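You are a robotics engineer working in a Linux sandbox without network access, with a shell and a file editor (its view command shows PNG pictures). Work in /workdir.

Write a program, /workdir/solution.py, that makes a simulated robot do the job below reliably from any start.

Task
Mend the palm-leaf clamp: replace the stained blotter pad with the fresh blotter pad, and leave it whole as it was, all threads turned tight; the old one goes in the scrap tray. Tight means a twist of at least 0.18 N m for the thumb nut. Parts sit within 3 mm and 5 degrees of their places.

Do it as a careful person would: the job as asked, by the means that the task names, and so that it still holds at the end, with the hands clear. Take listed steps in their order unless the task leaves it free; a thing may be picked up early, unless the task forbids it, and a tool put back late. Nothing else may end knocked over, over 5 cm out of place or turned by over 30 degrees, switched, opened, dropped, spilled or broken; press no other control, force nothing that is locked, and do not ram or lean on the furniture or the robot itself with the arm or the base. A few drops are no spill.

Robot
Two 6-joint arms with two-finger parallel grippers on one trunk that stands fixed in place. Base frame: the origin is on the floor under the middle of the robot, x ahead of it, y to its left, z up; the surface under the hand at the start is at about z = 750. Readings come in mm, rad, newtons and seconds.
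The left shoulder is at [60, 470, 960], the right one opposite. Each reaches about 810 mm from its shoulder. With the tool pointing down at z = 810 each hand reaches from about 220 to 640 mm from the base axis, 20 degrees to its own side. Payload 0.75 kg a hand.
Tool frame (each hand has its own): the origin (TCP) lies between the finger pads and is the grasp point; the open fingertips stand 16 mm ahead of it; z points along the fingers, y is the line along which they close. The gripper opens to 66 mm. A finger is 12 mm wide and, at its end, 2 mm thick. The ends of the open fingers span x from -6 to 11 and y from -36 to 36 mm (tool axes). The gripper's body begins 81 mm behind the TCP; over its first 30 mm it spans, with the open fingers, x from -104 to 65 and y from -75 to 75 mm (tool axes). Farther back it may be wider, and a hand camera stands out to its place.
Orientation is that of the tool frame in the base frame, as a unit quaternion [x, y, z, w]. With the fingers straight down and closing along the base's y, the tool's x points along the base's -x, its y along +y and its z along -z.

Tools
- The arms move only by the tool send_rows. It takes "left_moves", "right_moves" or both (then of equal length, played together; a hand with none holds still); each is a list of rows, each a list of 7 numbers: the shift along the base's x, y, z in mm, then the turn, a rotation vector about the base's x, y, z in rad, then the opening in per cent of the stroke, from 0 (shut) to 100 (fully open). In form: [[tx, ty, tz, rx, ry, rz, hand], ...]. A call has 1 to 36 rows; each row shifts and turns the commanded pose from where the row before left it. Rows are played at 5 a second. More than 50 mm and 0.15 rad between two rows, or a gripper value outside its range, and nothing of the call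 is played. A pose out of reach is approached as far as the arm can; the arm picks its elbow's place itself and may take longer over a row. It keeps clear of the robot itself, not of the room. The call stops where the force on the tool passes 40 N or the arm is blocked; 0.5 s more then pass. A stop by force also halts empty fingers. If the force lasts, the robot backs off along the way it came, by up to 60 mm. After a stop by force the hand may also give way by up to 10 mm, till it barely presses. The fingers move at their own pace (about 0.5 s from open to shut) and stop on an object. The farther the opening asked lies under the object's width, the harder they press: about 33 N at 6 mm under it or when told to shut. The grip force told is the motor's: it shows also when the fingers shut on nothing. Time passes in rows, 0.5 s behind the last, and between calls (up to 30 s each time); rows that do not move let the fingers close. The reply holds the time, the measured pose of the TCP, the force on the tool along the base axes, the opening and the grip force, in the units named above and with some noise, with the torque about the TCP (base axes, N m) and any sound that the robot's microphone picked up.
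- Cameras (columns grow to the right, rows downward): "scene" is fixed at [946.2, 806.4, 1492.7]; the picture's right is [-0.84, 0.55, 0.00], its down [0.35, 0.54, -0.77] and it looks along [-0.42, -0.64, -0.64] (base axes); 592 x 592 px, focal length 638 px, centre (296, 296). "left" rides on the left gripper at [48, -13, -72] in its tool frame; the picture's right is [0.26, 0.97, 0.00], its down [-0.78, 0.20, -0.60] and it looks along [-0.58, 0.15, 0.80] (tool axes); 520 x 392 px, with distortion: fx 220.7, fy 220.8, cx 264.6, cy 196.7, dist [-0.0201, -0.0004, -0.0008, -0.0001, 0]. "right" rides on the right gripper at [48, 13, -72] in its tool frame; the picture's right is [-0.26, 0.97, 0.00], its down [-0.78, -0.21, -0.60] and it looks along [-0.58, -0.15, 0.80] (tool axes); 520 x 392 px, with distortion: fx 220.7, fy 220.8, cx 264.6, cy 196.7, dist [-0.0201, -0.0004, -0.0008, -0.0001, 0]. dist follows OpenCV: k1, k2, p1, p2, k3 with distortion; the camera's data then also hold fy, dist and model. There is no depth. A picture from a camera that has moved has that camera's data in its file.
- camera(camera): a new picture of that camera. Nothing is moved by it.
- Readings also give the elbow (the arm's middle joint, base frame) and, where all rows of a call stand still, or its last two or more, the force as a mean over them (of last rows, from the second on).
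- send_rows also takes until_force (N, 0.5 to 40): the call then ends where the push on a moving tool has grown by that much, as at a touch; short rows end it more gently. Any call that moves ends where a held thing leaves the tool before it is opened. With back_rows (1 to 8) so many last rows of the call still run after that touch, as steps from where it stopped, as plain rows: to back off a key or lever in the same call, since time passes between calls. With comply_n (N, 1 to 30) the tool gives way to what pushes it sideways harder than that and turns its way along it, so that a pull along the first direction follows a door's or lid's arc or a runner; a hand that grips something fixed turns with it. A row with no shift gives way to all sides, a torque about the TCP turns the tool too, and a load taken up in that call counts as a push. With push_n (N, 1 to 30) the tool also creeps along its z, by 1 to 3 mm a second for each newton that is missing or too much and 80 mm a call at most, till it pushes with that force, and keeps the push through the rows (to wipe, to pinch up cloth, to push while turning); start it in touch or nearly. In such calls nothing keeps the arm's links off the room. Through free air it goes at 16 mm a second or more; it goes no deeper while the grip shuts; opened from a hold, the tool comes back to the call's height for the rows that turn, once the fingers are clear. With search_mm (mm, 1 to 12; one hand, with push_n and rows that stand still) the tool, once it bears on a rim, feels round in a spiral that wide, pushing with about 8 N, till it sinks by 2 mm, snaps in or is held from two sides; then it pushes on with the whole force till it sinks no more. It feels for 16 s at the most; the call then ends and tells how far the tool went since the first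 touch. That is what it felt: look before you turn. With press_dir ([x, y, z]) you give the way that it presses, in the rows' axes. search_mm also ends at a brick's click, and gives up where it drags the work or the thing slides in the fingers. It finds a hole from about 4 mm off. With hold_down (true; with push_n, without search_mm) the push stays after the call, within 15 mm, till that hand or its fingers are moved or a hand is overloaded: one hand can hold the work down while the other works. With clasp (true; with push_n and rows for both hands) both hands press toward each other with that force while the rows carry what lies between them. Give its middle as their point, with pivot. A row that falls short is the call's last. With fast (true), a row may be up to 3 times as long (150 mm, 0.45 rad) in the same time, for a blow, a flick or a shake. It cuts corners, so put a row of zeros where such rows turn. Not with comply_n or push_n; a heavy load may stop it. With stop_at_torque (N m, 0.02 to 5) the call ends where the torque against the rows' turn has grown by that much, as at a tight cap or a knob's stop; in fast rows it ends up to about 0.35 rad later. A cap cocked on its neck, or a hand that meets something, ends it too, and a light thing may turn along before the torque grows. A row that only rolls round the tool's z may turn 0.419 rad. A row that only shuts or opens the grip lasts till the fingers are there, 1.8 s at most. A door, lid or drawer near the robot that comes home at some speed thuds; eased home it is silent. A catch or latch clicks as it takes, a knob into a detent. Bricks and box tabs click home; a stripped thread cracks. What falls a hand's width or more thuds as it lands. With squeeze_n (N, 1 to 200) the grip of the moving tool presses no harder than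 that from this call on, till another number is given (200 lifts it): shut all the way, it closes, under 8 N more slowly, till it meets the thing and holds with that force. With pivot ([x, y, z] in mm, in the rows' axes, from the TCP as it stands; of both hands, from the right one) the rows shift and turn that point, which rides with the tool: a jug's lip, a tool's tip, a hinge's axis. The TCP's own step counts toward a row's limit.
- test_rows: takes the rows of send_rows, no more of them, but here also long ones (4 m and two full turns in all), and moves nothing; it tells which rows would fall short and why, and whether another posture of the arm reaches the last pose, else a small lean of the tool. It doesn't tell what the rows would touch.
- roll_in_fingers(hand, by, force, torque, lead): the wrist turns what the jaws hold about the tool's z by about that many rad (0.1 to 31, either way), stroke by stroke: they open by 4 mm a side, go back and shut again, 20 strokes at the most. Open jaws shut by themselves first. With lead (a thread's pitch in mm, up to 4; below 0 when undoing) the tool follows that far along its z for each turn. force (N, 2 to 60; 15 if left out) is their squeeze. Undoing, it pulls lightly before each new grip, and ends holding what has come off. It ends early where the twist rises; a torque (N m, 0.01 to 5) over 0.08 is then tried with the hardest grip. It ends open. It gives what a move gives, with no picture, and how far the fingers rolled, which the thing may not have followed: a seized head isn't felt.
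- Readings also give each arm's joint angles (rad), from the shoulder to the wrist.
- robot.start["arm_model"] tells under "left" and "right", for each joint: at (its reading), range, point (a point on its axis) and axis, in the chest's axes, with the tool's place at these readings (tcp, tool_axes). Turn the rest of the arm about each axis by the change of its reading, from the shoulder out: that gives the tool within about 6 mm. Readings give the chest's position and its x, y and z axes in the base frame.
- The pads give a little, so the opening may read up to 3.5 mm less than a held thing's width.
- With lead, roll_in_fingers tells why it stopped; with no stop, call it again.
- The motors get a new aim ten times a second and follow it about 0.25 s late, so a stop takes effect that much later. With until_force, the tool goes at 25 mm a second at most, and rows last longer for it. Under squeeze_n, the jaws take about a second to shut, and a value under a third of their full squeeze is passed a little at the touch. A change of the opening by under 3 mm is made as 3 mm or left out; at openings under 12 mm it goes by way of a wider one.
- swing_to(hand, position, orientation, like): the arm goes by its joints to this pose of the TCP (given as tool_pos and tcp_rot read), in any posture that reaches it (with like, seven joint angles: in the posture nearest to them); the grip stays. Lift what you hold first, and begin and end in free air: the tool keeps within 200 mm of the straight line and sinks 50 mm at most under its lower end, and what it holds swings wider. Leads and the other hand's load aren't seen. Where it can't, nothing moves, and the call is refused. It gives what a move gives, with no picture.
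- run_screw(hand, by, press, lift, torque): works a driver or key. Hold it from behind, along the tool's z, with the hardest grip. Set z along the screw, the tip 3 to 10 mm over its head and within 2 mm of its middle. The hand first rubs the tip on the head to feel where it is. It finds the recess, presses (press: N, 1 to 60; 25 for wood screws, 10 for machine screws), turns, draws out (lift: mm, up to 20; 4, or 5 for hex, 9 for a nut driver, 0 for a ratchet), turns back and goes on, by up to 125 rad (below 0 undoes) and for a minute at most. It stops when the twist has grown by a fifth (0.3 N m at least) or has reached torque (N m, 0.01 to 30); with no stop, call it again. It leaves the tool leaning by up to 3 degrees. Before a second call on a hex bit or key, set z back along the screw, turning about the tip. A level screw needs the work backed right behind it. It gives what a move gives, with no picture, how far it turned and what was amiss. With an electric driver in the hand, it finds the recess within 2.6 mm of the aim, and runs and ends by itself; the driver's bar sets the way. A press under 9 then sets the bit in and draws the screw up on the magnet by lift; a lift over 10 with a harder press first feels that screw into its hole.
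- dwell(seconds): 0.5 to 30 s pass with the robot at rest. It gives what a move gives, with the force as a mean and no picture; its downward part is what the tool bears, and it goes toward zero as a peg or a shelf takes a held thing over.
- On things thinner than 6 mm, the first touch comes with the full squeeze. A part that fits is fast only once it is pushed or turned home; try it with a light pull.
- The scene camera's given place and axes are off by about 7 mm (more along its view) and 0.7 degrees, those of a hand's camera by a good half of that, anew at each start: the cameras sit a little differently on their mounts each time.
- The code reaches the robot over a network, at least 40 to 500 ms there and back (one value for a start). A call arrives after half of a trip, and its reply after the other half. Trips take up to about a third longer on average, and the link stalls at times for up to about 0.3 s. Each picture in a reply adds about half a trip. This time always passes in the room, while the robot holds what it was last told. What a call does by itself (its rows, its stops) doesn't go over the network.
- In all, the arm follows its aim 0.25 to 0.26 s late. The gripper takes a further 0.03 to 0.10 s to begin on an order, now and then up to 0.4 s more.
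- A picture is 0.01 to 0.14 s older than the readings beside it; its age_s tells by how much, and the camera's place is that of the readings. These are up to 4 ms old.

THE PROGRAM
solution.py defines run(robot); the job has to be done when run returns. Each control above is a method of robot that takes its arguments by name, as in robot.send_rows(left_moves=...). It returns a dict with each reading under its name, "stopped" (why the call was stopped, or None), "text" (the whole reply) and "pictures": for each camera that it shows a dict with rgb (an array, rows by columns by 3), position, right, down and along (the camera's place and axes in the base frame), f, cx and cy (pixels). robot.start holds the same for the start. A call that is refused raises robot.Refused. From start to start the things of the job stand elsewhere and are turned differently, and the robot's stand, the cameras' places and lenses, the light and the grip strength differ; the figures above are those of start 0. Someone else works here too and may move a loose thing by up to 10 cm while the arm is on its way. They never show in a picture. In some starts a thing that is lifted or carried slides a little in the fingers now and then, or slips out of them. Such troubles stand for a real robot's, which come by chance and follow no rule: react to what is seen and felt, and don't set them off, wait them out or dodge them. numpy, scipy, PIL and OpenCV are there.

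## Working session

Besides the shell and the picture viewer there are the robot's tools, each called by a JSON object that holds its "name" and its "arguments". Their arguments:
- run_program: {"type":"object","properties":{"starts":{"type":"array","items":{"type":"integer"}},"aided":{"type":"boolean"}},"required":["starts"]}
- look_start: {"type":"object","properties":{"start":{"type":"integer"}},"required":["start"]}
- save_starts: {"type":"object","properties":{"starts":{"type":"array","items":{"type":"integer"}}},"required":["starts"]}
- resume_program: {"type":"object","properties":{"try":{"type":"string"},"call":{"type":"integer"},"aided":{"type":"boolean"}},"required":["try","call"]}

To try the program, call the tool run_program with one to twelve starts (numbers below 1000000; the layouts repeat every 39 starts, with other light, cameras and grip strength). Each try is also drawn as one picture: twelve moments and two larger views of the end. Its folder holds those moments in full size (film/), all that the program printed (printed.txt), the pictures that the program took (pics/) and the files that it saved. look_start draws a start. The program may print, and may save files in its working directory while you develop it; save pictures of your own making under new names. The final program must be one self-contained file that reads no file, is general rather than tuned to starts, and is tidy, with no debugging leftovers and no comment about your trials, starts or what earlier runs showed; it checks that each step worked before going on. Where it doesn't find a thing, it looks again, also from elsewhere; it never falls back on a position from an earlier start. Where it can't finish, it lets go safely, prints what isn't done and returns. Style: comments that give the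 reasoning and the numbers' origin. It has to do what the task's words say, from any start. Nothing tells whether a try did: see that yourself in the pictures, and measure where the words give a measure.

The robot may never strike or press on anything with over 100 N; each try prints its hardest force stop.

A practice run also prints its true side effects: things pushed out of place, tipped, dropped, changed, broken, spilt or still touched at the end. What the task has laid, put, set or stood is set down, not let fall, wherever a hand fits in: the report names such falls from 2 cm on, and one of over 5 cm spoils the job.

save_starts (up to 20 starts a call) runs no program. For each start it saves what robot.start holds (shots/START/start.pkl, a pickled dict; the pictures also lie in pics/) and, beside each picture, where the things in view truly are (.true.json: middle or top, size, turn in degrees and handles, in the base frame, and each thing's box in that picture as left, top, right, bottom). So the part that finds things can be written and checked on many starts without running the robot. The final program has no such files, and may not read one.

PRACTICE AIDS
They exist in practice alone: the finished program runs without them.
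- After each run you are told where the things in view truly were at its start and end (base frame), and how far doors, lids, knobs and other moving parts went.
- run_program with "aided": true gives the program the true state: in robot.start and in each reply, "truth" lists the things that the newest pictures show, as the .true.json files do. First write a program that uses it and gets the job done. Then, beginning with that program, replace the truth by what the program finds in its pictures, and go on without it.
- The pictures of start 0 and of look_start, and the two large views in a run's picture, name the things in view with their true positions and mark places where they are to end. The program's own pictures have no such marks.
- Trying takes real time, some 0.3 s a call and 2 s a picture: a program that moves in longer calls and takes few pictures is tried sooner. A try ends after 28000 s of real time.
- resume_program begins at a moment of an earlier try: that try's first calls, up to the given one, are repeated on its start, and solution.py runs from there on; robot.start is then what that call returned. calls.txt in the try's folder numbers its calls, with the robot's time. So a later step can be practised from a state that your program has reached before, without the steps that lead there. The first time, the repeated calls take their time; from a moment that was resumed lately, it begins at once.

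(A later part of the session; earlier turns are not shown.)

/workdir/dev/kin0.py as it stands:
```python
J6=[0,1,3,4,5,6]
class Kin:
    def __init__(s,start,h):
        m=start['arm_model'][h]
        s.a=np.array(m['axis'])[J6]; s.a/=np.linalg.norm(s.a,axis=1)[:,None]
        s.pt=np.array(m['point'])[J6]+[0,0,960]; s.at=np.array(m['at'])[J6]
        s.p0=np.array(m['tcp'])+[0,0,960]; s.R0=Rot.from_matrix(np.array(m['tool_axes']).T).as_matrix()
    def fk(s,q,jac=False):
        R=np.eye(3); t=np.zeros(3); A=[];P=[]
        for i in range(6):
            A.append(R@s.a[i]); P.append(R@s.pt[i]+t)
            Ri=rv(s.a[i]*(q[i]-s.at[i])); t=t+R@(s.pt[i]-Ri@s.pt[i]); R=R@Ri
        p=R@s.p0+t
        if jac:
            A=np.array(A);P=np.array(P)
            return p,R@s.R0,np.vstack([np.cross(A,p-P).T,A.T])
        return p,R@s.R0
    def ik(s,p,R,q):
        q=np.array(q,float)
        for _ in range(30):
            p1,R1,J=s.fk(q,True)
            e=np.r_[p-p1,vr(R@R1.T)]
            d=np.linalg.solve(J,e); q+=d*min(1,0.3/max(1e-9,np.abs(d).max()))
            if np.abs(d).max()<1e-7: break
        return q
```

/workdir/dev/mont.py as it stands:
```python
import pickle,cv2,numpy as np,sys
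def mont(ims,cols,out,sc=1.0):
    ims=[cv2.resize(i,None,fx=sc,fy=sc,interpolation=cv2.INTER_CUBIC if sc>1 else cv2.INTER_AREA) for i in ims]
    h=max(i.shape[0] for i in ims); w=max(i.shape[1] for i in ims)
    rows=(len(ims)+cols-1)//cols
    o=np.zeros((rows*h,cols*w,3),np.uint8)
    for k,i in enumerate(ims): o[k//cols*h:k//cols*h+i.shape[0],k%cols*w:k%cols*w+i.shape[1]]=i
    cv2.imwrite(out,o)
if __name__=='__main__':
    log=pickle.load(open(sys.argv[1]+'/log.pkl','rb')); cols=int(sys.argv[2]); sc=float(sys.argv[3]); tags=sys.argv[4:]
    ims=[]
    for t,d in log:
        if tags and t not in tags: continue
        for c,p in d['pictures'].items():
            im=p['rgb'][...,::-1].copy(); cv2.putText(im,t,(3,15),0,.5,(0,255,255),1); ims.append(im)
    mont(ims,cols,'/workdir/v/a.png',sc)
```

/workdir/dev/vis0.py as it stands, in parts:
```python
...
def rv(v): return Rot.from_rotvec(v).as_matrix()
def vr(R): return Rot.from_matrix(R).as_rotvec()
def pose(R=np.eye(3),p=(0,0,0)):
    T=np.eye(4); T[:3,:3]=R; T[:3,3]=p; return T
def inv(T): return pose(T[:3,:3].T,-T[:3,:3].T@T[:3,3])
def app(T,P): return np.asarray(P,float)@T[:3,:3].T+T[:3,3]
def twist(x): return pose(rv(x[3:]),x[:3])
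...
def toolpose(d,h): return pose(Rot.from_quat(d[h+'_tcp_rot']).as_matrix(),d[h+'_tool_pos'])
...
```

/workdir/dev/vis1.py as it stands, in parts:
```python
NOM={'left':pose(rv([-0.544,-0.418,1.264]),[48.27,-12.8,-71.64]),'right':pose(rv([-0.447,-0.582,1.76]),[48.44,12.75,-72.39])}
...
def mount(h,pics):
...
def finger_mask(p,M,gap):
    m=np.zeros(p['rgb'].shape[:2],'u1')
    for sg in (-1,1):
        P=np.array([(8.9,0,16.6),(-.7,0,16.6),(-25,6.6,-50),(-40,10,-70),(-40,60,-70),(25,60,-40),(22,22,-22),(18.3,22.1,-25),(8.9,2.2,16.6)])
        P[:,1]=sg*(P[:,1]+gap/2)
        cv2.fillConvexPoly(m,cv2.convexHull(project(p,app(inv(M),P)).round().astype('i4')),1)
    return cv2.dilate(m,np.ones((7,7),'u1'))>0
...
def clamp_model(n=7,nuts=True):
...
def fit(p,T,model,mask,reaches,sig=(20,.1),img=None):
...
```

```bash
cd /workdir; grep -v -E '^(left|right)_|^t:|^chest' runs/011_start0/printed.txt; grep -n -i -E 'until|swing' runs/011_start0/calls.txt | cut -c1-300
```

```text
assumed 250 150 bias [-2.   5.5 -7.7  3.9 24.1 -1.6] half [-0.1 13.5  8.6 -0.5 -7.5  1. ]
assumed 350 100 bias [  2.   15.9 -15.4   3.3  25.3   1.1] half [ 0.1 13.6  6.  -0.3 -5.5  0.3]
assumed 400 40 bias [  2.2   9.6 -17.9   2.1  26.2   0.6] half [ 0.4  1.4  7.5  0.5 -5.   0.5]
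assumed 400 -5 bias [  1.7   6.3  66.1   1.4 -39.2  -3.7] half [  0.  -31.8  34.7  -0.4 -18.1   0.1]
[ 2.01 30.73  0.15  2.47  3.09 -1.48]
[ 1.83 31.07  0.37  2.75  4.54 -0.32]
swung 250 150 bias [-2.4 13.5  7.2  3.8  1.1 -6.3] half [ 0.4 12.2  7.5 -0.6 -5.2  0.1]
swung 350 100 bias [-3.  20.6  3.1  3.4  4.1 -4. ] half [-0.1 13.9  6.9 -0.2 -4.7  0.1]
swung 400 40 bias [ 1.2 11.9  8.   1.4  1.2 -1.7] half [ 0.3  4.4  5.5 -0.4 -4.8  0.4]
swung 400 -5 bias [  0.2   1.9  53.5   2.  -24.3  -5.9] half [  0.2 -52.   80.4  -1.1 -41.5  -0.5]

[ 0.  0. -0.  0.  0. -0.]
[ 0.41 -0.41 -4.6  -0.31  3.03  0.38]
stopped 250 150 bias [-3.8 -3.1 -5.9  2.4 13.6 -7.7] half [-0.3 11.5  8.8  0.2 -6.9 -0.3]
stopped 350 100 bias [-2.2  2.1 -7.9  1.9 12.7 -4.2] half [-0.8 14.6  2.7  0.8 -2.3 -2.4]
stopped 400 40 bias [ 1.4  0.7 -9.8  0.9  8.   1.3] half [ 0.3  5.5 -2.9 -0.6  0.5  0.3]
stopped 400 -5 bias [  2.5  44.5 -31.2   0.8  -2.3  -3. ] half [  0.2  26.1 -82.2   0.2  38.9   0.3]
assumed 250 150 bias [-4.3  1.7 -5.2  1.3 24.9 -7.8] half [ 0.1 11.6  8.7 -0.8 -6.8  0.6]
assumed 350 100 bias [-2.1 10.6 -5.9  2.4 23.2 -5.7] half [ 0.3 11.2 10.7 -1.2 -5.7  0.7]
assumed 400 40 bias [ 0.1  4.6 -3.5  1.3 18.9 -5.6] half [-0.1  5.   6.2 -0.1 -3.1 -0. ]
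assumed 400 -5 bias [  1.4  48.3 -40.7   1.2  24.6  -9.1] half [  0.3  27.8 -84.8  -0.3  42.8  -0.4]
[ 1.47 33.26 -2.33  0.61  5.29 -4.35]
[ 1.46 31.73  0.4   0.61  4.09 -4.37]
swung 250 150 bias [-0.7 13.3  7.3  0.3  0.9 -6.5] half [-0.4 11.6  6.3  0.3 -4.6 -0.5]
swung 350 100 bias [ 1.6 21.5  3.1  0.4  3.6 -4.1] half [-0.3 13.6  5.2  0.9 -2.8 -0.5]
swung 400 40 bias [ 2.2 18.1 13.1  0.3 -3.1 -3.5] half [ 0.   6.5  4.8 -0.1 -3.3  0.1]
swung 400 -5 bias [ -1.9  11.7  35.5   1.  -16.   -3.9] half [  0.1 -31.5  37.5  -0.4 -21.   -0.6]
r
[ 0.  0. -0. -0.  0. -0.]
[ 0.08 -1.77  0.94 -0.8  -3.09  0.12]
stopped 250 150 bias [-2.3 -1.  -7.4 -0.  12.5 -7.9] half [-0.5 12.2  7.2  0.5 -5.1 -0.7]
stopped 350 100 bias [-0.3  5.6 -2.3  0.5  0.6  2.3] half [ 0.  14.   7.5 -0.  -5.3  0. ]
stopped 400 40 bias [-0.5  0.9 -8.   0.4  2.   1.6] half [ 0.2  4.9  4.  -0.2 -1.8 -0.5]
stopped 400 -5 bias [  0.5   7.3  56.4  -1.5 -54.4  -1.7] half [ -0.   -0.4 -28.3   0.5  13.4  -0.8]
13:13 21.3 s swing_to
54:54 86.0 s swing_to
```

```bash
cd /workdir
cat > dev/arm2.py <<'E'
DOWN=np.diag([-1.,1,-1])
def down(yaw): return rv([0,0,np.radians(yaw)])@DOWN
LOG=[]
def save(): pickle.dump(LOG,open('log.pkl','wb'))
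def thing(d,name): return [t for t in d if t['name']==name]
np.set_printoptions(precision=2,suppress=True,linewidth=200)
class Hand:
    def __init__(s,robot,n,model=None):
        s.r=robot; s.n=n; s.last=robot.start; s.K=Kin(model or robot.start,n); s.g=100
        s.cmd=None; s.e=np.zeros(6); s.M=NOM[n]
        s.bias=np.array([0,.016,.006,.002,.002,-.005]); s.delta=np.array([.002,.013,.007,.0035,.005,.003]); s.lean=np.zeros(6)
    def read(s): return toolpose(s.last,s.n)
    def gap(s): return s.last[s.n+'_finger_gap']
    def ik(s,T,q): return s.K.ik(T[:3,3],T[:3,:3],q)
    def fk(s,q): return pose(*s.K.fk(q)[::-1])
    def q(s): return s.ik(s.read(),np.array(s.last[s.n+'_joint angles'])[J6])
    def true(s):
        T=s.read(); return pose(rv(s.e[3:])@T[:3,:3],T[:3,3]+s.e[:3])
    def unt(s,T): return pose(rv(-s.e[3:])@T[:3,:3],T[:3,3]-s.e[:3])
    def swing(s,T):
        s.last=s.r.swing_to(hand=s.n,position=list(T[:3,3]),orientation=list(Rot.from_matrix(T[:3,:3]).as_quat())); s.cmd=T
    def play(s,Ts,g=None,step=40,rstep=.14,**kw):
        rows=[]
        if g is not None: s.g=g
        for T in Ts:
            d=T[:3,3]-s.cmd[:3,3]; w=vr(T[:3,:3]@s.cmd[:3,:3].T)
            n=int(max(1,np.ceil(np.linalg.norm(d)/step),np.ceil(np.linalg.norm(w)/rstep)))
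            rows+=[[float(x) for x in [*(d/n),*(w/n),s.g]]]*n; s.cmd=T
        for i in range(0,len(rows),36): s.last=s.r.send_rows(**{s.n+'_moves':rows[i:i+36]},**kw)
        if s.last['stopped']: s.show('STOP'); s.pic('stop'); raise RuntimeError(s.last['stopped'])
    def follow(s,qs,learn=1.,**kw):
        q=s.q(); out=[]; run=np.zeros(6)
        for q1 in qs:
            d=q1-q; q=q1; run=np.where(d*run>=0,run+d,d); s.lean=np.clip(s.lean+d/.002,-1,1)
            out.append(s.fk(q-s.bias+s.delta*s.lean))
        s.play(out,**kw)
        s.bias+=learn*(s.q()-q)*(np.abs(run)>.009)
    def line(s,T,step,q=None):
        q=s.q() if q is None else q; A=s.fk(q); B=s.unt(T); d=B[:3,3]-A[:3,3]; w=vr(B[:3,:3]@A[:3,:3].T)
        n=int(max(1,np.ceil(np.linalg.norm(d)/step),np.ceil(np.linalg.norm(w)/.12))); qs=[]
        for k in range(1,n+1): q=s.ik(pose(rv(w*k/n)@A[:3,:3],A[:3,3]+d*k/n),q); qs.append(q)
        return qs
    def go(s,p,R,step=25,**kw): s.follow(s.line(pose(R,p),step),**kw)
    def shift(s,d,step=8,**kw): s.follow(s.line(pose(p=d)@s.true(),step),**kw)
    def roll(s,a,**kw): s.play([s.cmd@pose(rv([0,0,-a]))],rstep=.4,**kw)
    def grip(s,g,**kw): s.play([s.cmd],g,**kw)
    def approach(s,T,on=0,learn=.7,back=1.):
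        q=s.ik(s.unt(T),s.q()); dq=np.linalg.solve(s.K.fk(q,True)[2],[0,0,-1,0,0,0]); dr=np.where(np.abs(dq)>1e-4,np.sign(dq),1)
        b=dr*np.maximum(np.abs(dq)*12,[.006,.016,.016,.012,.012,.012])*back
        qs=[q-b*f for f in (1.3,1.3,1,.7,.45,.2,0)]
        if on: qs+=s.line(pose(p=[0,0,-on])@T,3,q)
        s.follow(qs,learn=learn)
        err=s.true()[:3,3]-T[:3,3]; er=np.degrees(vr(s.true()[:3,:3]@T[:3,:3].T))
        return err,er
    def settle(s,T,tol=.6,tries=5,**kw):
        for k in range(tries):
            err,er=s.approach(T,learn=1 if k==0 else .6,**kw); print('  settle',err,er)
            if np.linalg.norm(err[:2])<tol and abs(err[2])<1.5 and np.abs(er).max()<.4: break
    def neutral(s): s.lean[:]=0; s.play([s.fk(s.q()-s.bias)])
    def pic(s,tag,cam=None):
        d=s.r.camera(camera=cam or s.n); p=d['pictures'][cam or s.n]
        LOG.append((tag,dict(pictures=d['pictures'],truth=d.get('truth'),last={k:v for k,v in s.last.items() if k not in('truth','text')},M=s.M,true=s.true(),hand=s.n)))
        s.truth=d.get('truth'); return p
    def calib(s,p): s.M,x,r=mount(s.n,[(p,s.gap())]); print('mount',x,r)
    def W(s):
        t=thing(s.truth,'clamp bed')[0]; return pose(rv([0,0,np.radians(t['yaw']%180)]),[*t['centre'][:2],750])
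    def anchor(s,model,tag='anchor'):
        p=s.pic(tag); W=s.W(); mask=finger_mask(p,s.M,s.gap()); rng=np.random.default_rng(0); best=None
        for k in range(8):
            T,info=fit(p,inv(s.true()@twist(rng.normal(size=6)*[2,2,2,.015,.015,.015]*(k>0))@s.M)@W,model,mask,[7,4,2.5,2],sig=(5,.03))
            if best is None or info['good']>best[1]['good']: best=T,info
            if info['good']>.8: break
        t=W@inv(best[0])@inv(s.M); Tt=s.read()
        s.e=np.r_[t[:3,3]-Tt[:3,3],vr(t[:3,:3]@Tt[:3,:3].T)]; print('anchor',s.e[:3],np.degrees(s.e[3:]),round(best[1]['good'],2)); return W
    def show(s,tag=''):
        L=s.last; T=s.true()
        print(tag,int(L['t']),T[:3,3].round(1),'tilt',np.degrees(T[:2,2]).round(1),'u',((s.q()-s.ik(s.cmd,s.q()))*1e3).round().astype(int),'F',L[s.n+'_ft_force'],'gap',s.gap(),L[s.n+'_grip_force'])
    def tell(s,*n): print('    ',[(t['name'][:7],t['centre'],t['yaw'],t['tilt']) for t in s.truth if t['name'] in n])
E
cat > dev/e6.py <<'E'
def run(robot):
    try: main(robot)
    finally: save()
def main(robot):
    L=Hand(robot,'left'); L.truth=robot.start['truth']; W=L.W(); bed=W[:3,3]
    full=clamp_model(); bare=clamp_model(nuts=False)
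    L.swing(pose(down(0),bed+[-30,20,260])); L.go(bed+[0,30,180],down(-90)); L.calib(L.pic('cal')); L.anchor(full)
    for k,y in enumerate([65,-65]):
        L.go(bed+[0,y,135],down(-90)); W=L.anchor(full if k==0 else bare); c=app(W,[y,0,0])
        L.settle(pose(down(-90),c+[0,0,109]),back=.8,tries=4); L.neutral(); L.show('at nut')
        L.g=75; L.roll(-np.pi/2)
        for i in range(11):
            L.grip(25); L.roll(np.pi); L.show('turned')
            if i==10: break
            L.grip(75)
            if i%3==0: L.pic(f'roll{i}'); L.tell('thumb nut','clamp bed')
            err=L.true()[:3,3]-(c+[0,0,109+.5*(i+1)])
            L.play([pose(p=-err*.7)@L.cmd]); L.roll(-np.pi)
        L.roll(-np.pi/2); L.shift([0,0,25]); L.show('up'); L.pic(f'up{k}'); L.tell('thumb nut','clamp bed')
        spot=bed+[-170,190+50*k,0]
        L.go(bed+[-100,y+30,140],down(-90)); L.go(spot+[0,0,140],down(-90)); L.pic(f'over{k}')
        L.go(spot+[0,0,45],down(-90)); L.go(spot+[0,0,20],down(-90),step=6); L.show('low')
        L.pic(f'set{k}'); L.tell('thumb nut'); L.grip(75); L.shift([0,0,60],20); L.pic(f'left{k}'); L.tell('thumb nut'); L.g=100
        L.go(spot+[0,0,150],down(-90))
    L.go(bed+[0,0,150],down(-90)); L.go(bed+[0,0,120],down(-90)); W=L.anchor(bare,'board')
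    R=W[:3,:3]@down(-180)
    L.settle(pose(R,app(W,[15,0,74+16.5])),back=.8,tries=3); L.neutral(); L.pic('atboard'); L.grip(70); L.show('board gripped')
    L.shift([0,0,40],5); L.show('lift'); L.pic('held'); L.tell('clamp board','clamp bed','blotter pad')
    L.shift([-40,0,0]); L.pic('held2'); L.shift([80,0,0]); L.pic('held3'); L.pic('scene','scene')
E
cat dev/vis0.py dev/vis1.py dev/kin0.py dev/arm2.py dev/e6.py > solution.py
```

```text
(no output)
```

{"name": "run_program", "arguments": {"starts": [0], "aided": true}}

```text
start 0: the program crashed; ended at 117 s after 71 calls; force stops 1, the hardest at 40 N; side effects: pl nut0 is still touched; picture: runs/012_start0/film.png
truly, at the start (base frame, mm): blotter pad middle [410.0, 65.0, 770.0], turned -90.0 degrees; dark leaf bundle middle [410.0, 65.0, 781.0], turned -90.0 degrees; fresh blotter pad middle [494.0, -174.0, 755.0], turned -91.0 degrees; pale leaf bundle middle [410.0, 65.0, 804.0], turned -90.0 degrees; blotter pad middle [410.0, 65.0, 816.0], turned -90.0 degrees; clamp board middle [410.0, 65.0, 829.0], turned -90.0 degrees; thumb nut middle [410.0, 130.0, 845.0], turned -90.0 degrees; thumb nut middle [410.0, 0.0, 845.0], turned -90.0 degrees; stained blotter pad middle [410.0, 65.0, 793.0], turned -90.0 degrees; scrap top [380.0, -275.0, 754.0], turned -90.0 degrees; clamp bed middle [410.0, 65.0, 797.0], turned -90.0 degrees; leaflet middle [428.0, 453.0, 883.0], turned -91.0 degrees; scrap tray middle [380.0, -275.0, 761.0], turned -90.0 degrees; fanned book middle [680.0, -12.0, 853.0], turned -71.0 degrees; toppled book middle [718.0, 175.0, 765.0], turned -174.0 degrees
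truly, at the end (base frame, mm): blotter pad middle [365.0, 86.0, 771.0], turned -73.0 degrees; dark leaf bundle middle [366.0, 86.0, 782.0], turned -73.0 degrees; fresh blotter pad middle [494.0, -174.0, 755.0], turned -91.0 degrees; pale leaf bundle middle [366.0, 87.0, 805.0], turned -73.0 degrees; blotter pad middle [366.0, 87.0, 816.0], turned -73.0 degrees; clamp board middle [367.0, 87.0, 829.0], turned -73.0 degrees; thumb nut middle [348.0, 149.0, 850.0], turned -22.0 degrees; thumb nut middle [386.0, 25.0, 845.0], turned -73.0 degrees; stained blotter pad middle [366.0, 87.0, 793.0], turned -73.0 degrees; scrap top [380.0, -275.0, 754.0], turned -90.0 degrees; clamp bed middle [366.0, 87.0, 797.0], turned -73.0 degrees; leaflet middle [428.0, 453.0, 883.0], turned -91.0 degrees; scrap tray middle [380.0, -275.0, 761.0], turned -90.0 degrees; fanned book middle [680.0, -12.0, 853.0], turned -71.0 degrees; toppled book middle [718.0, 175.0, 765.0], turned -174.0 degrees
 6   1   3 -10] F [2.4, -2.0, 1.9] gap 27.1 32.3
turned 65 [410.  130.1 862.2] tilt [ 0.2 -0.1] u [  1  17   7   0  -1 -10] F [-0.7, 1.1, 2.1] gap 26.7 32.7
turned 74 [410.5 130.1 861.6] tilt [ 0.3 -0.2] u [  1  19   6   0  -5 -12] F [2.6, -0.2, 0.7] gap 26.7 32.8
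     [('thumb n', [410.0, 131.0, 848.0], 80.0, 0), ('thumb n', [410.0, 1.0, 845.0], -90.0, 0), ('clamp b', [410.0, 66.0, 797.0], -90.0, 0)]
turned 83 [407.4 130.2 862.6] tilt [-0.4  0.1] u [  4  17   8   4   8 -15] F [-3.0, 1.1, -0.3] gap 25.1 27.9
turned 92 [410.  130.4 862.8] tilt [ 0.3 -0.1] u [  1  16  10  -2  -5 -16] F [-2.1, 1.9, -0.1] gap 25.1 29.7
turned 101 [409.5 130.4 864.1] tilt [-0. -0.] u [ 1 16  8  1  3 -9] F [-0.4, 0.7, 0.1] gap 25.1 29.7
     [('thumb n', [410.0, 131.0, 850.0], -113.0, 0), ('thumb n', [410.0, 1.0, 845.0], -90.0, 0), ('clamp b', [410.0, 66.0, 797.0], -90.0, 0)]
turned 110 [409.7 130.1 864.5] tilt [-0. -0.] u [ 1 15  7  1  5 -2] F [0.8, -0.9, 2.7] gap 25.1 29.5
up 114 [401.7 132.4 868.9] tilt [-1.9  1.6] u [  8  65  34   3 -14  -3] F [0.7, -2.4, -22.8] gap 25.4 30.2
     [('thumb n', [401.0, 132.0, 850.0], -23.0, 0), ('thumb n', [407.0, 2.0, 845.0], -87.0, 0), ('clamp b', [404.0, 67.0, 797.0], -88.0, 0)]
STOP 116 [347.6 149.9 870.8] tilt [-2.4  2.6] u [ -57  223 -157    5   77  -62] F [-14.4, 12.5, 3.9] gap 25.1 30.1
Traceback (most recent call last):
  File "solution.py", line 219, in run
    try: main(robot)
         ~~~~^^^^^^^
  File "solution.py", line 238, in main
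    L.go(bed+[-100,y+30,140],down(-90)); L.go(spot+[0,0,140],down(-90)); L.pic(f'over{k}')
    ~~~~^^^^^^^^^^^^^^^^^^^^^^^^^^^^^^^
  File "solution.py", line 182, in go
    def go(s,p,R,step=25,**kw): s.follow(s.line(pose(R,p),step),**kw)
                                ~~~~~~~~^^^^^^^^^^^^^^^^^^^^^^^^^^^^^
  File "solution.py", line 175, in follow
    s.play(out,**kw)
    ~~~~~~^^^^^^^^^^
  File "solution.py", line 169, in play
    if s.last['stopped']: s.show('STOP'); s.pic('stop'); raise RuntimeError(s.last['stopped'])
                                                         ^^^^^^^^^^^^^^^^^^^^^^^^^^^^^^^^^^^^^
RuntimeError: stopped in row 4 (left hand): the force on the tool passed its limit at 40 N (the readings are from after the stop); the commanded pose is now the measured one
```

```bash
cd /workdir; head -30 runs/012_start0/printed.txt; python dev/mont.py runs/012_start0 3 1 roll0 roll3 roll6 roll9 up0 stop; grep -E "turned|thumb|up|set" runs/008_start0/printed.txt | head -40
```

```text
mount [-3.15  1.    5.17 -0.    0.    0.  ] 0.05978466318342468
anchor [1.72 1.5  0.77] [ 1.09  0.74 -0.92] 0.88
anchor [1.15 1.89 0.2 ] [ 0.91  0.59 -0.9 ] 0.92
  settle [-0.25 -0.81  1.2 ] [ 0.02 -0.13 -0.26]
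  settle [-0.25 -0.21 -0.5 ] [ 0.1  -0.05 -0.01]
at nut 14 [409.4 129.6 858.4] tilt [-0.  0.] u [ 0 21  7  1 -1  0] F [-1.4, 1.9, -1.2] gap 66.0 0.0
turned 19 [409.9 129.7 858.7] tilt [ 0.1 -0. ] u [  0  20   8   0  -2 -11] F [-0.7, 0.8, 0.8] gap 27.1 33.0
     [('thumb n', [410.0, 130.0, 845.0], 89.0, 0), ('thumb n', [410.0, 0.0, 845.0], -90.0, 0), ('clamp b', [410.0, 65.0, 797.0], -90.0, 0)]
turned 29 [410.9 129.8 859.4] tilt [ 0.2 -0.1] u [ -1  20   7   0  -4 -12] F [1.6, -2.6, -0.8] gap 27.1 32.6
turned 38 [410.7 130.  859.7] tilt [ 0.3 -0.1] u [-1 20  7 -2 -6 -7] F [1.1, -1.6, -0.3] gap 27.1 32.5
turned 47 [410.3 129.9 860.3] tilt [ 0.2 -0.1] u [ 0 19 10  0 -6 -7] F [-1.9, 2.4, -0.4] gap 27.1 32.3
     [('thumb n', [410.0, 130.0, 847.0], -95.0, 0), ('thumb n', [410.0, 0.0, 845.0], -90.0, 0), ('clamp b', [410.0, 65.0, 797.0], -90.0, 0)]
turned 56 [409.9 130.1 861.9] tilt [-0. -0.] u [  0  19   6   1   3 -10] F [2.4, -2.0, 1.9] gap 27.1 32.3
turned 65 [410.  130.1 862.2] tilt [ 0.2 -0.1] u [  1  17   7   0  -1 -10] F [-0.7, 1.1, 2.1] gap 26.7 32.7
turned 74 [410.5 130.1 861.6] tilt [ 0.3 -0.2] u [  1  19   6   0  -5 -12] F [2.6, -0.2, 0.7] gap 26.7 32.8
     [('thumb n', [410.0, 131.0, 848.0], 80.0, 0), ('thumb n', [410.0, 1.0, 845.0], -90.0, 0), ('clamp b', [410.0, 66.0, 797.0], -90.0, 0)]
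turned 83 [407.4 130.2 862.6] tilt [-0.4  0.1] u [  4  17   8   4   8 -15] F [-3.0, 1.1, -0.3] gap 25.1 27.9
turned 92 [410.  130.4 862.8] tilt [ 0.3 -0.1] u [  1  16  10  -2  -5 -16] F [-2.1, 1.9, -0.1] gap 25.1 29.7
turned 101 [409.5 130.4 864.1] tilt [-0. -0.] u [ 1 16  8  1  3 -9] F [-0.4, 0.7, 0.1] gap 25.1 29.7
     [('thumb n', [410.0, 131.0, 850.0], -113.0, 0), ('thumb n', [410.0, 1.0, 845.0], -90.0, 0), ('clamp b', [410.0, 66.0, 797.0], -90.0, 0)]
turned 110 [409.7 130.1 864.5] tilt [-0. -0.] u [ 1 15  7  1  5 -2] F [0.8, -0.9, 2.7] gap 25.1 29.5
up 114 [401.7 132.4 868.9] tilt [-1.9  1.6] u [  8  65  34   3 -14  -3] F [0.7, -2.4, -22.8] gap 25.4 30.2
     [('thumb n', [401.0, 132.0, 850.0], -23.0, 0), ('thumb n', [407.0, 2.0, 845.0], -87.0, 0), ('clamp b', [404.0, 67.0, 797.0], -88.0, 0)]
STOP 116 [347.6 149.9 870.8] tilt [-2.4  2.6] u [ -57  223 -157    5   77  -62] F [-14.4, 12.5, 3.9] gap 25.1 30.1
Traceback (most recent call last):
  File "solution.py", line 219, in run
  settle [-1.45  0.71 -3.34] [0.02 0.59 0.03]
turned t 33.6 true [409.19 129.58 862.84] z [-0.  0. -1.] err [-4.21  2.1  -3.4 ] F [-0.9, -0.1, 4.4] M [-0.01, 0.24, -0.03] gap 27.1 31.9 q6 0.773
turned t 42.3 true [408.99 129.88 864.24] z [ 0.  0. -1.] err [-4.41  2.4  -2.  ] F [2.8, -2.6, 6.2] M [0.32, 0.25, -0.02] gap 27.1 32.5 q6 0.77
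turned t 50.8 true [409.29 129.98 866.74] z [ 0.  0. -1.] err [-4.11  2.5   0.5 ] F [-0.4, -0.1, 9.8] M [0.4, 0.31, -0.01] gap 26.7 31.9 q6 0.771
turned t 59.5 true [406.99 129.88 866.54] z [-0.    0.01 -1.  ] err [-6.41  2.4   0.3 ] F [-4.0, 4.2, 5.3] M [0.18, 0.35, 0.02] gap 25.1 29.7 q6 0.773
turned t 68.5 true [407.69 129.88 867.44] z [ 0.  0. -1.] err [-5.71  2.4   1.2 ] F [-1.0, -0.9, 9.3] M [0.28, 0.34, -0.02] gap 25.1 32.0 q6 0.771
turned t 76.9 true [408.69 129.88 866.74] z [ 0.  0. -1.] err [-4.71  2.4   0.5 ] F [0.9, -1.0, 8.7] M [0.25, 0.34, -0.03] gap 25.1 32.1 q6 0.773
turned t 85.8 true [408.49 129.88 867.84] z [ 0.  0. -1.] err [-4.91  2.4   1.6 ] F [0.0, -0.3, 10.1] M [0.26, 0.36, -0.03] gap 25.1 32.1 q6 0.771
turned t 94.2 true [408.89 129.98 867.34] z [ 0.  0. -1.] err [-4.51  2.5   1.1 ] F [-2.3, 0.5, 9.6] M [0.18, 0.33, -0.01] gap 25.1 32.3 q6 0.773
turned t 102.7 true [408.59 129.88 867.54] z [ 0.  0. -1.] err [-4.81  2.4   1.3 ] F [-0.8, 0.5, 10.9] M [0.32, 0.27, -0.08] gap 25.1 32.7 q6 0.773
turned t 111.5 true [409.19 130.18 867.54] z [ 0. -0. -1.] err [-4.21  2.7   1.3 ] F [1.1, -0.5, 9.1] M [0.24, 0.33, 0.0] gap 25.1 31.9 q6 0.773
turned t 120.2 true [409.09 129.58 867.04] z [-0.  0. -1.] err [-4.31  2.1   0.8 ] F [-1.1, 1.2, 9.2] M [0.15, 0.36, 0.02] gap 25.1 32.2 q6 0.771
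turned t 128.7 true [408.49 129.58 867.74] z [ 0.  0. -1.] err [-4.91  2.1   1.5 ] F [-1.6, 0.8, 9.9] M [0.16, 0.34, -0.04] gap 25.1 31.7 q6 0.777
turned t 137.1 true [408.49 129.68 867.24] z [ 0. -0. -1.] err [-4.91  2.2   1.  ] F [1.1, -1.9, 10.1] M [0.24, 0.37, -0.01] gap 25.1 31.9 q6 0.775
turned t 145.4 true [407.99 129.68 866.94] z [-0.  0. -1.] err [-5.41  2.2   0.7 ] F [-0.3, -0.4, 8.9] M [0.15, 0.38, 0.02] gap 25.1 31.7 q6 0.778
turned t 154.2 true [408.59 129.78 867.04] z [ 0.  0. -1.] err [-4.81  2.3   0.8 ] F [-1.5, 0.0, 9.6] M [0.21, 0.36, -0.03] gap 25.1 32.4 q6 0.777
turned t 162.9 true [409.19 129.78 867.54] z [ 0. -0. -1.] err [-4.21  2.3   1.3 ] F [0.1, -0.6, 10.5] M [0.25, 0.35, 0.01] gap 25.1 32.7 q6 0.777
```

View /workdir/v/a.png

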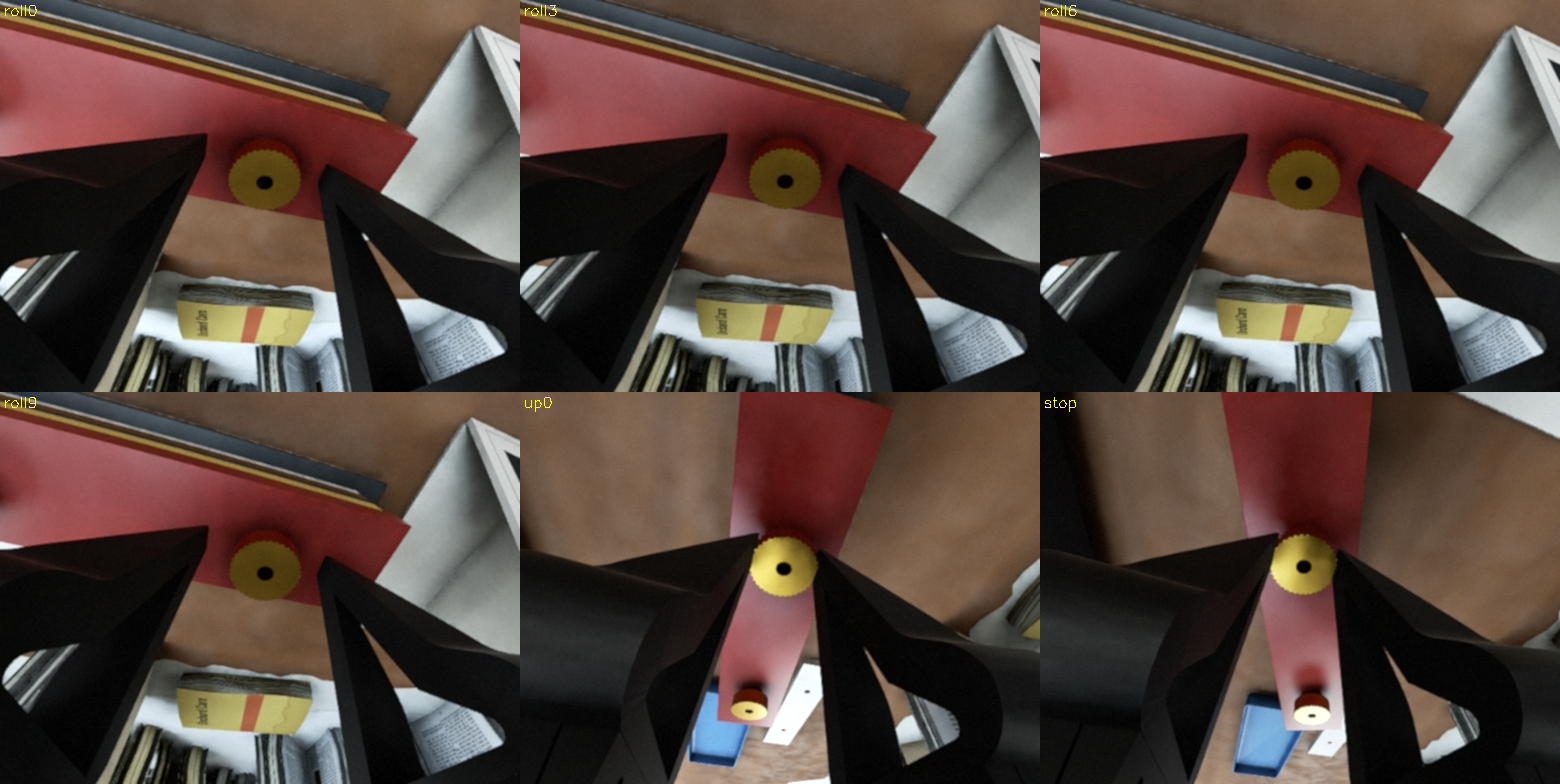

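```bash
cd /workdir
python - <<'E'
s=open('dev/e6.py').read()
a=s.index("        for i in range(11):"); b=s.index("        spot=")
s=s[:a]+'''        for i in range(18):
            L.grip(25); L.roll(np.pi); L.show('turned')
            if i>=8:
                c0=L.cmd; z0=L.true()[2,3]; L.shift([0,0,7],3,learn=0); L.show('pull'); L.pic(f'pull{k}_{i}'); L.tell('thumb nut','clamp bed')
                if L.true()[2,3]-z0>4.5: break
                L.play([c0]); L.lean[:]=0
            L.grip(75)
            err=L.true()[:3,3]-(c+[0,0,109+min(5,.5*(i+1))])
            L.play([pose(p=-err*.7)@L.cmd]); L.roll(-np.pi)
        L.shift([0,0,15]); L.show('up'); L.roll(-np.pi/2); L.pic(f'up{k}'); L.tell('thumb nut','clamp bed')
'''+s[b:]
open('dev/e6.py','w').write(s)
E
cat dev/vis0.py dev/vis1.py dev/kin0.py dev/arm2.py dev/e6.py > solution.py
```

```text
(no output)
```

{"name": "run_program", "arguments": {"starts": [0], "aided": true}}

```text
start 0: the program ran to its end; ended at 299 s after 180 calls; force stops 0; side effects: pl board is still touched; picture: runs/013_start0/film.png
truly, at the start (base frame, mm): blotter pad middle [410.0, 65.0, 770.0], turned -90.0 degrees; dark leaf bundle middle [410.0, 65.0, 781.0], turned -90.0 degrees; fresh blotter pad middle [494.0, -174.0, 755.0], turned -91.0 degrees; pale leaf bundle middle [410.0, 65.0, 804.0], turned -90.0 degrees; blotter pad middle [410.0, 65.0, 816.0], turned -90.0 degrees; clamp board middle [410.0, 65.0, 829.0], turned -90.0 degrees; thumb nut middle [410.0, 130.0, 845.0], turned -90.0 degrees; thumb nut middle [410.0, 0.0, 845.0], turned -90.0 degrees; stained blotter pad middle [410.0, 65.0, 793.0], turned -90.0 degrees; scrap top [380.0, -275.0, 754.0], turned -90.0 degrees; clamp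 bed middle [410.0, 65.0, 797.0], turned -90.0 degrees; leaflet middle [428.0, 453.0, 883.0], turned -91.0 degrees; scrap tray middle [380.0, -275.0, 761.0], turned -90.0 degrees; fanned book middle [680.0, -12.0, 853.0], turned -71.0 degrees; toppled book middle [718.0, 175.0, 765.0], turned -174.0 degrees
truly, at the end (base frame, mm): blotter pad middle [404.0, 67.0, 770.0], turned -91.0 degrees; dark leaf bundle middle [404.0, 67.0, 781.0], turned -91.0 degrees; fresh blotter pad middle [494.0, -174.0, 755.0], turned -91.0 degrees; pale leaf bundle middle [404.0, 67.0, 804.0], turned -91.0 degrees; blotter pad middle [404.0, 67.0, 816.0], turned -91.0 degrees; clamp board middle [442.0, 68.0, 868.0], turned -91.0 degrees; thumb nut middle [238.0, 299.0, 758.0], turned -34.0 degrees; stained blotter pad middle [404.0, 67.0, 793.0], turned -91.0 degrees; scrap top [380.0, -275.0, 754.0], turned -90.0 degrees; clamp bed middle [404.0, 67.0, 797.0], turned -91.0 degrees; fanned book middle [680.0, -12.0, 853.0], turned -71.0 degrees; toppled book middle [718.0, 175.0, 765.0], turned -174.0 degrees; scrap tray middle [380.0, -275.0, 761.0], turned -90.0 degrees; leaflet middle [428.0, 453.0, 883.0], turned -91.0 degrees
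3
turned 201 [407.7   0.9 861. ] tilt [-0.  -0.1] u [ 3 22  5  0  8 -7] F [-11.9, 17.1, 0.0] gap 25.1 29.7
turned 210 [408.    1.2 858.8] tilt [-0.3 -0.1] u [  2  29   3   3   6 -15] F [-9.1, 12.6, -0.3] gap 25.1 29.9
turned 219 [406.9   1.  866.3] tilt [-0.3 -0.2] u [ 4 16 10  5 10 -5] F [-6.8, 8.9, 2.4] gap 25.1 30.0
turned 228 [406.4   1.  866.1] tilt [-0.4 -0.2] u [ 5 15  3  6 19 -8] F [2.6, -4.1, 11.0] gap 25.1 30.1
pull 229 [404.1   1.2 866.6] tilt [-0.9  0.6] u [ 1 48 17  3 -3 -1] F [9.7, -10.6, -9.4] gap 25.1 29.9
     [('thumb n', [239.0, 252.0, 758.0], -26.0, 0), ('thumb n', [406.0, 2.0, 849.0], 64.0, 0), ('clamp b', [406.0, 67.0, 797.0], -90.0, 0)]
turned 240 [403.4   1.  863.4] tilt [-0.5  0.1] u [ 8 15  7  5 20 -4] F [0.3, -2.8, 11.9] gap 25.1 30.0
pull 241 [399.6   1.5 863.8] tilt [-1.1  1. ] u [ 3 44 29  2 -8  1] F [-10.6, 13.8, -17.8] gap 25.1 30.1
     [('thumb n', [239.0, 252.0, 758.0], -26.0, 0), ('thumb n', [403.0, 2.0, 850.0], -116.0, 0), ('clamp b', [403.0, 67.0, 797.0], -91.0, 0)]
turned 252 [402.7   1.4 861.5] tilt [-0.6  0.4] u [ 7 20  6  4 22 -5] F [-4.2, 5.4, 5.8] gap 24.4 27.2
pull 253 [402.5  -0.7 875.2] tilt [-0.3  0.2] u [ 1 34  4  1  2  2] F [-4.0, 4.7, -3.0] gap 24.4 27.6
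     [('thumb n', [239.0, 252.0, 758.0], -26.0, 0), ('thumb n', [409.0, -1.0, 866.0], 56.0, 4), ('clamp b', [404.0, 67.0, 797.0], -91.0, 0)]
up 255 [403.3  -1.2 896.8] tilt [ 0.2 -0.1] u [-1 18 13 -1 -4 -2] F [-6.7, 10.8, -3.3] gap 24.4 27.0
     [('thumb n', [239.0, 252.0, 758.0], -26.0, 0), ('thumb n', [403.0, -8.0, 890.0], -34.0, 4), ('clamp b', [404.0, 67.0, 797.0], -91.0, 0)]
low 266 [239.7 305.4 768.3] tilt [-0.2  0.3] u [-5 13 -6 -4  4  0] F [0.1, -1.2, 2.9] gap 24.4 27.3
     [('thumb n', [239.0, 252.0, 758.0], -26.0, 0), ('thumb n', [238.0, 298.0, 760.0], -34.0, 5)]
     [('thumb n', [239.0, 252.0, 758.0], -26.0, 0), ('thumb n', [238.0, 299.0, 758.0], -34.0, 0)]
anchor [ 1.74  4.54 -0.62] [ 0.77  1.01 -0.74] 0.95
  settle [-2.12  0.24 -2.22] [ 0.02 -0.2  -0.06]
  settle [-1.82 -1.66 -0.62] [-0.22  0.05 -0.22]
  settle [-0.32 -1.06  0.48] [ 0.11  0.04 -0.39]
board gripped 288 [403.6  81.2 840.7] tilt [0.  0.2] u [-3 20  9 -1 -2  1] F [-1.4, 2.0, -0.4] gap 53.5 33.0
lift 290 [402.5  82.8 874.7] tilt [-0.3  1. ] u [-2 44 16 -4 -4  0] F [2.0, -1.6, -6.2] gap 53.5 32.8
     [('blotter', [404.0, 67.0, 770.0], -91.0, 0), ('blotter', [404.0, 67.0, 816.0], -91.0, 0), ('clamp b', [402.0, 68.0, 864.0], -91.0, 1), ('clamp b', [404.0, 67.0, 797.0], -91.0, 0)]
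```

```bash
cd /workdir; cat runs/013_start0/printed.txt | cut -c1-220
```

```text
mount [-3.17  1.01  5.16 -0.    0.    0.  ] 0.06304229163605131
anchor [1.94 1.47 0.06] [ 0.95  0.44 -0.87] 0.9
anchor [1.21 1.91 0.36] [ 0.89  0.57 -0.85] 0.95
  settle [-0.19 -0.69  0.06] [-0.   -0.16 -0.04]
  settle [ 0.21 -0.19  0.46] [-0.    0.    0.12]
at nut 14 [410.1 129.4 859.3] tilt [ 0.1 -0.1] u [ 1 21  7  0 -3  2] F [-0.1, 0.2, -0.7] gap 66.0 0.1
turned 20 [409.5 129.3 860.7] tilt [-0.1 -0. ] u [  1  19   4   2   5 -11] F [1.0, 0.1, 0.2] gap 27.1 33.0
turned 29 [410.2 129.8 860.6] tilt [ 0.1 -0.1] u [  1  17   6   0   1 -13] F [-2.1, 0.7, 0.5] gap 27.1 33.2
turned 37 [409.2 129.6 860.6] tilt [-0.1 -0.1] u [  2  17   4   3   6 -11] F [-0.5, -1.2, 0.8] gap 27.1 33.2
turned 46 [409.5 129.5 860.4] tilt [-0.  -0.1] u [  3  17   5   2   4 -10] F [0.5, -1.5, 2.4] gap 27.1 33.3
turned 55 [410.  130.  860.8] tilt [ 0.2 -0.2] u [  1  16   6  -1   0 -14] F [-1.5, 0.9, 0.4] gap 27.1 32.9
turned 64 [410.3 129.9 861.1] tilt [ 0.2 -0.3] u [  0  18   4   0  -1 -12] F [3.7, -1.9, 1.6] gap 26.7 32.7
turned 73 [409.  130.1 861.5] tilt [-0.  -0.1] u [  2  18   5   2   2 -17] F [-2.1, 0.2, 0.1] gap 25.1 28.2
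turned 82 [409.8 130.4 861.9] tilt [ 0.1 -0.1] u [  0  18   7   0  -1 -14] F [-0.3, -0.2, 0.3] gap 25.1 28.7
turned 91 [409.3 130.4 863.5] tilt [-0.  -0.1] u [ 1 15  9  2  2 -8] F [0.9, -1.0, 2.9] gap 25.1 29.5
pull 92 [408.1 130.5 863.6] tilt [-0.3  0.1] u [  1  45  19   2 -14  -1] F [3.2, -3.8, -17.8] gap 25.1 29.7
     [('thumb n', [409.0, 131.0, 849.0], 67.0, 0), ('thumb n', [410.0, 1.0, 845.0], -90.0, 0), ('clamp b', [409.0, 66.0, 797.0], -90.0, 0)]
turned 103 [405.  130.6 863.8] tilt [-0.8  0.4] u [ 6 14  9  5 19 -9] F [-6.2, 5.3, 5.4] gap 25.1 29.2
pull 104 [404.1 130.8 864.2] tilt [-0.9  0.7] u [  2  43  21  -1 -17   5] F [2.0, -2.8, -16.8] gap 25.1 30.6
     [('thumb n', [407.0, 131.0, 850.0], -115.0, 0), ('thumb n', [409.0, 1.0, 845.0], -89.0, 0), ('clamp b', [408.0, 66.0, 797.0], -89.0, 0)]
turned 115 [404.5 130.6 865.2] tilt [-0.8  0.4] u [ 6  8 14  5 20 -8] F [-9.3, 7.5, 5.8] gap 25.1 30.4
pull 116 [403.5 130.  870.6] tilt [-0.9  0.6] u [ 3 37 13  0 -5 -1] F [1.9, -1.7, -6.5] gap 25.1 30.0
     [('thumb n', [408.0, 130.0, 856.0], 63.0, 1), ('thumb n', [409.0, 1.0, 845.0], -89.0, 0), ('clamp b', [408.0, 66.0, 797.0], -89.0, 0)]
up 118 [403.4 130.7 883.2] tilt [-1.   0.7] u [-1 37 16  0 -8 -1] F [1.3, -1.3, -5.7] gap 25.1 29.9
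     [('thumb n', [403.0, 127.0, 871.0], -27.0, 2), ('thumb n', [409.0, 1.0, 845.0], -89.0, 0), ('clamp b', [408.0, 66.0, 797.0], -89.0, 0)]
low 129 [238.8 255.5 771.4] tilt [-0.1 -0.2] u [ -2  -5  -3   5  13 -11] F [-1.9, 2.1, 19.0] gap 25.4 30.2
     [('thumb n', [239.0, 252.0, 758.0], -26.0, 0), ('thumb n', [409.0, 1.0, 845.0], -89.0, 0)]
     [('thumb n', [239.0, 252.0, 758.0], -26.0, 0), ('thumb n', [409.0, 1.0, 845.0], -89.0, 0)]
anchor [1.82 2.18 0.78] [ 0.63  0.03 -0.87] 0.96
  settle [-2.42 -0.03 -5.82] [0.15 0.36 0.02]
  settle [-0.62 -0.33  5.28] [-0.51 -0.45 -0.06]
  settle [-1.12 -0.03 -0.42] [ 0.23 -0.05 -0.39]
  settle [-0.82 -1.23  1.08] [-0.34  0.04  0.1 ]
at nut 151 [409.4  -1.9 868.2] tilt [ 0.3 -0.5] u [ -1  25 -16   0  17   0] F [-10.2, 13.7, 0.2] gap 66.0 0.0
turned 156 [408.6   0.3 864.3] tilt [0.1 0.1] u [-1 24 -1 -2 13 -9] F [-10.3, 14.1, 0.6] gap 27.1 33.3
turned 165 [409.    1.  857.7] tilt [-0.  -0.3] u [ -2  30   3   3  -1 -11] F [3.8, -5.4, 0.1] gap 27.1 32.4
turned 174 [410.    1.3 859.6] tilt [ 0.3 -0.4] u [ -3  25  13  -1 -11  -6] F [-7.4, 11.4, -4.0] gap 27.1 32.1
turned 183 [409.2   1.1 859.7] tilt [ 0.1 -0.4] u [ -2  26   8   2  -4 -13] F [12.7, -15.7, 3.2] gap 27.1 33.2
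turned 192 [406.1   0.7 865.4] tilt [-0.2 -0.1] u [ 2 21  2  2 14 -6] F [-2.6, 3.1, 2.2] gap 25.1 27.3
turned 201 [407.7   0.9 861. ] tilt [-0.  -0.1] u [ 3 22  5  0  8 -7] F [-11.9, 17.1, 0.0] gap 25.1 29.7
turned 210 [408.    1.2 858.8] tilt [-0.3 -0.1] u [  2  29   3   3   6 -15] F [-9.1, 12.6, -0.3] gap 25.1 29.9
turned 219 [406.9   1.  866.3] tilt [-0.3 -0.2] u [ 4 16 10  5 10 -5] F [-6.8, 8.9, 2.4] gap 25.1 30.0
turned 228 [406.4   1.  866.1] tilt [-0.4 -0.2] u [ 5 15  3  6 19 -8] F [2.6, -4.1, 11.0] gap 25.1 30.1
pull 229 [404.1   1.2 866.6] tilt [-0.9  0.6] u [ 1 48 17  3 -3 -1] F [9.7, -10.6, -9.4] gap 25.1 29.9
     [('thumb n', [239.0, 252.0, 758.0], -26.0, 0), ('thumb n', [406.0, 2.0, 849.0], 64.0, 0), ('clamp b', [406.0, 67.0, 797.0], -90.0, 0)]
turned 240 [403.4   1.  863.4] tilt [-0.5  0.1] u [ 8 15  7  5 20 -4] F [0.3, -2.8, 11.9] gap 25.1 30.0
pull 241 [399.6   1.5 863.8] tilt [-1.1  1. ] u [ 3 44 29  2 -8  1] F [-10.6, 13.8, -17.8] gap 25.1 30.1
     [('thumb n', [239.0, 252.0, 758.0], -26.0, 0), ('thumb n', [403.0, 2.0, 850.0], -116.0, 0), ('clamp b', [403.0, 67.0, 797.0], -91.0, 0)]
turned 252 [402.7   1.4 861.5] tilt [-0.6  0.4] u [ 7 20  6  4 22 -5] F [-4.2, 5.4, 5.8] gap 24.4 27.2
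pull 253 [402.5  -0.7 875.2] tilt [-0.3  0.2] u [ 1 34  4  1  2  2] F [-4.0, 4.7, -3.0] gap 24.4 27.6
     [('thumb n', [239.0, 252.0, 758.0], -26.0, 0), ('thumb n', [409.0, -1.0, 866.0], 56.0, 4), ('clamp b', [404.0, 67.0, 797.0], -91.0, 0)]
up 255 [403.3  -1.2 896.8] tilt [ 0.2 -0.1] u [-1 18 13 -1 -4 -2] F [-6.7, 10.8, -3.3] gap 24.4 27.0
     [('thumb n', [239.0, 252.0, 758.0], -26.0, 0), ('thumb n', [403.0, -8.0, 890.0], -34.0, 4), ('clamp b', [404.0, 67.0, 797.0], -91.0, 0)]
low 266 [239.7 305.4 768.3] tilt [-0.2  0.3] u [-5 13 -6 -4  4  0] F [0.1, -1.2, 2.9] gap 24.4 27.3
     [('thumb n', [239.0, 252.0, 758.0], -26.0, 0), ('thumb n', [238.0, 298.0, 760.0], -34.0, 5)]
     [('thumb n', [239.0, 252.0, 758.0], -26.0, 0), ('thumb n', [238.0, 299.0, 758.0], -34.0, 0)]
anchor [ 1.74  4.54 -0.62] [ 0.77  1.01 -0.74] 0.95
  settle [-2.12  0.24 -2.22] [ 0.02 -0.2  -0.06]
  settle [-1.82 -1.66 -0.62] [-0.22  0.05 -0.22]
  settle [-0.32 -1.06  0.48] [ 0.11  0.04 -0.39]
board gripped 288 [403.6  81.2 840.7] tilt [0.  0.2] u [-3 20  9 -1 -2  1] F [-1.4, 2.0, -0.4] gap 53.5 33.0
lift 290 [402.5  82.8 874.7] tilt [-0.3  1. ] u [-2 44 16 -4 -4  0] F [2.0, -1.6, -6.2] gap 53.5 32.8
     [('blotter', [404.0, 67.0, 770.0], -91.0, 0), ('blotter', [404.0, 67.0, 816.0], -91.0, 0), ('clamp b', [402.0, 68.0, 864.0], -91.0, 1), ('clamp b', [404.0, 67.0, 797.0], -91.0, 0)]
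```

```bash
cd /workdir
python dev/mont.py runs/013_start0 3 1 up0 set0 left0 board atboard held held2 held3 scene
```

```text
(no output)
```

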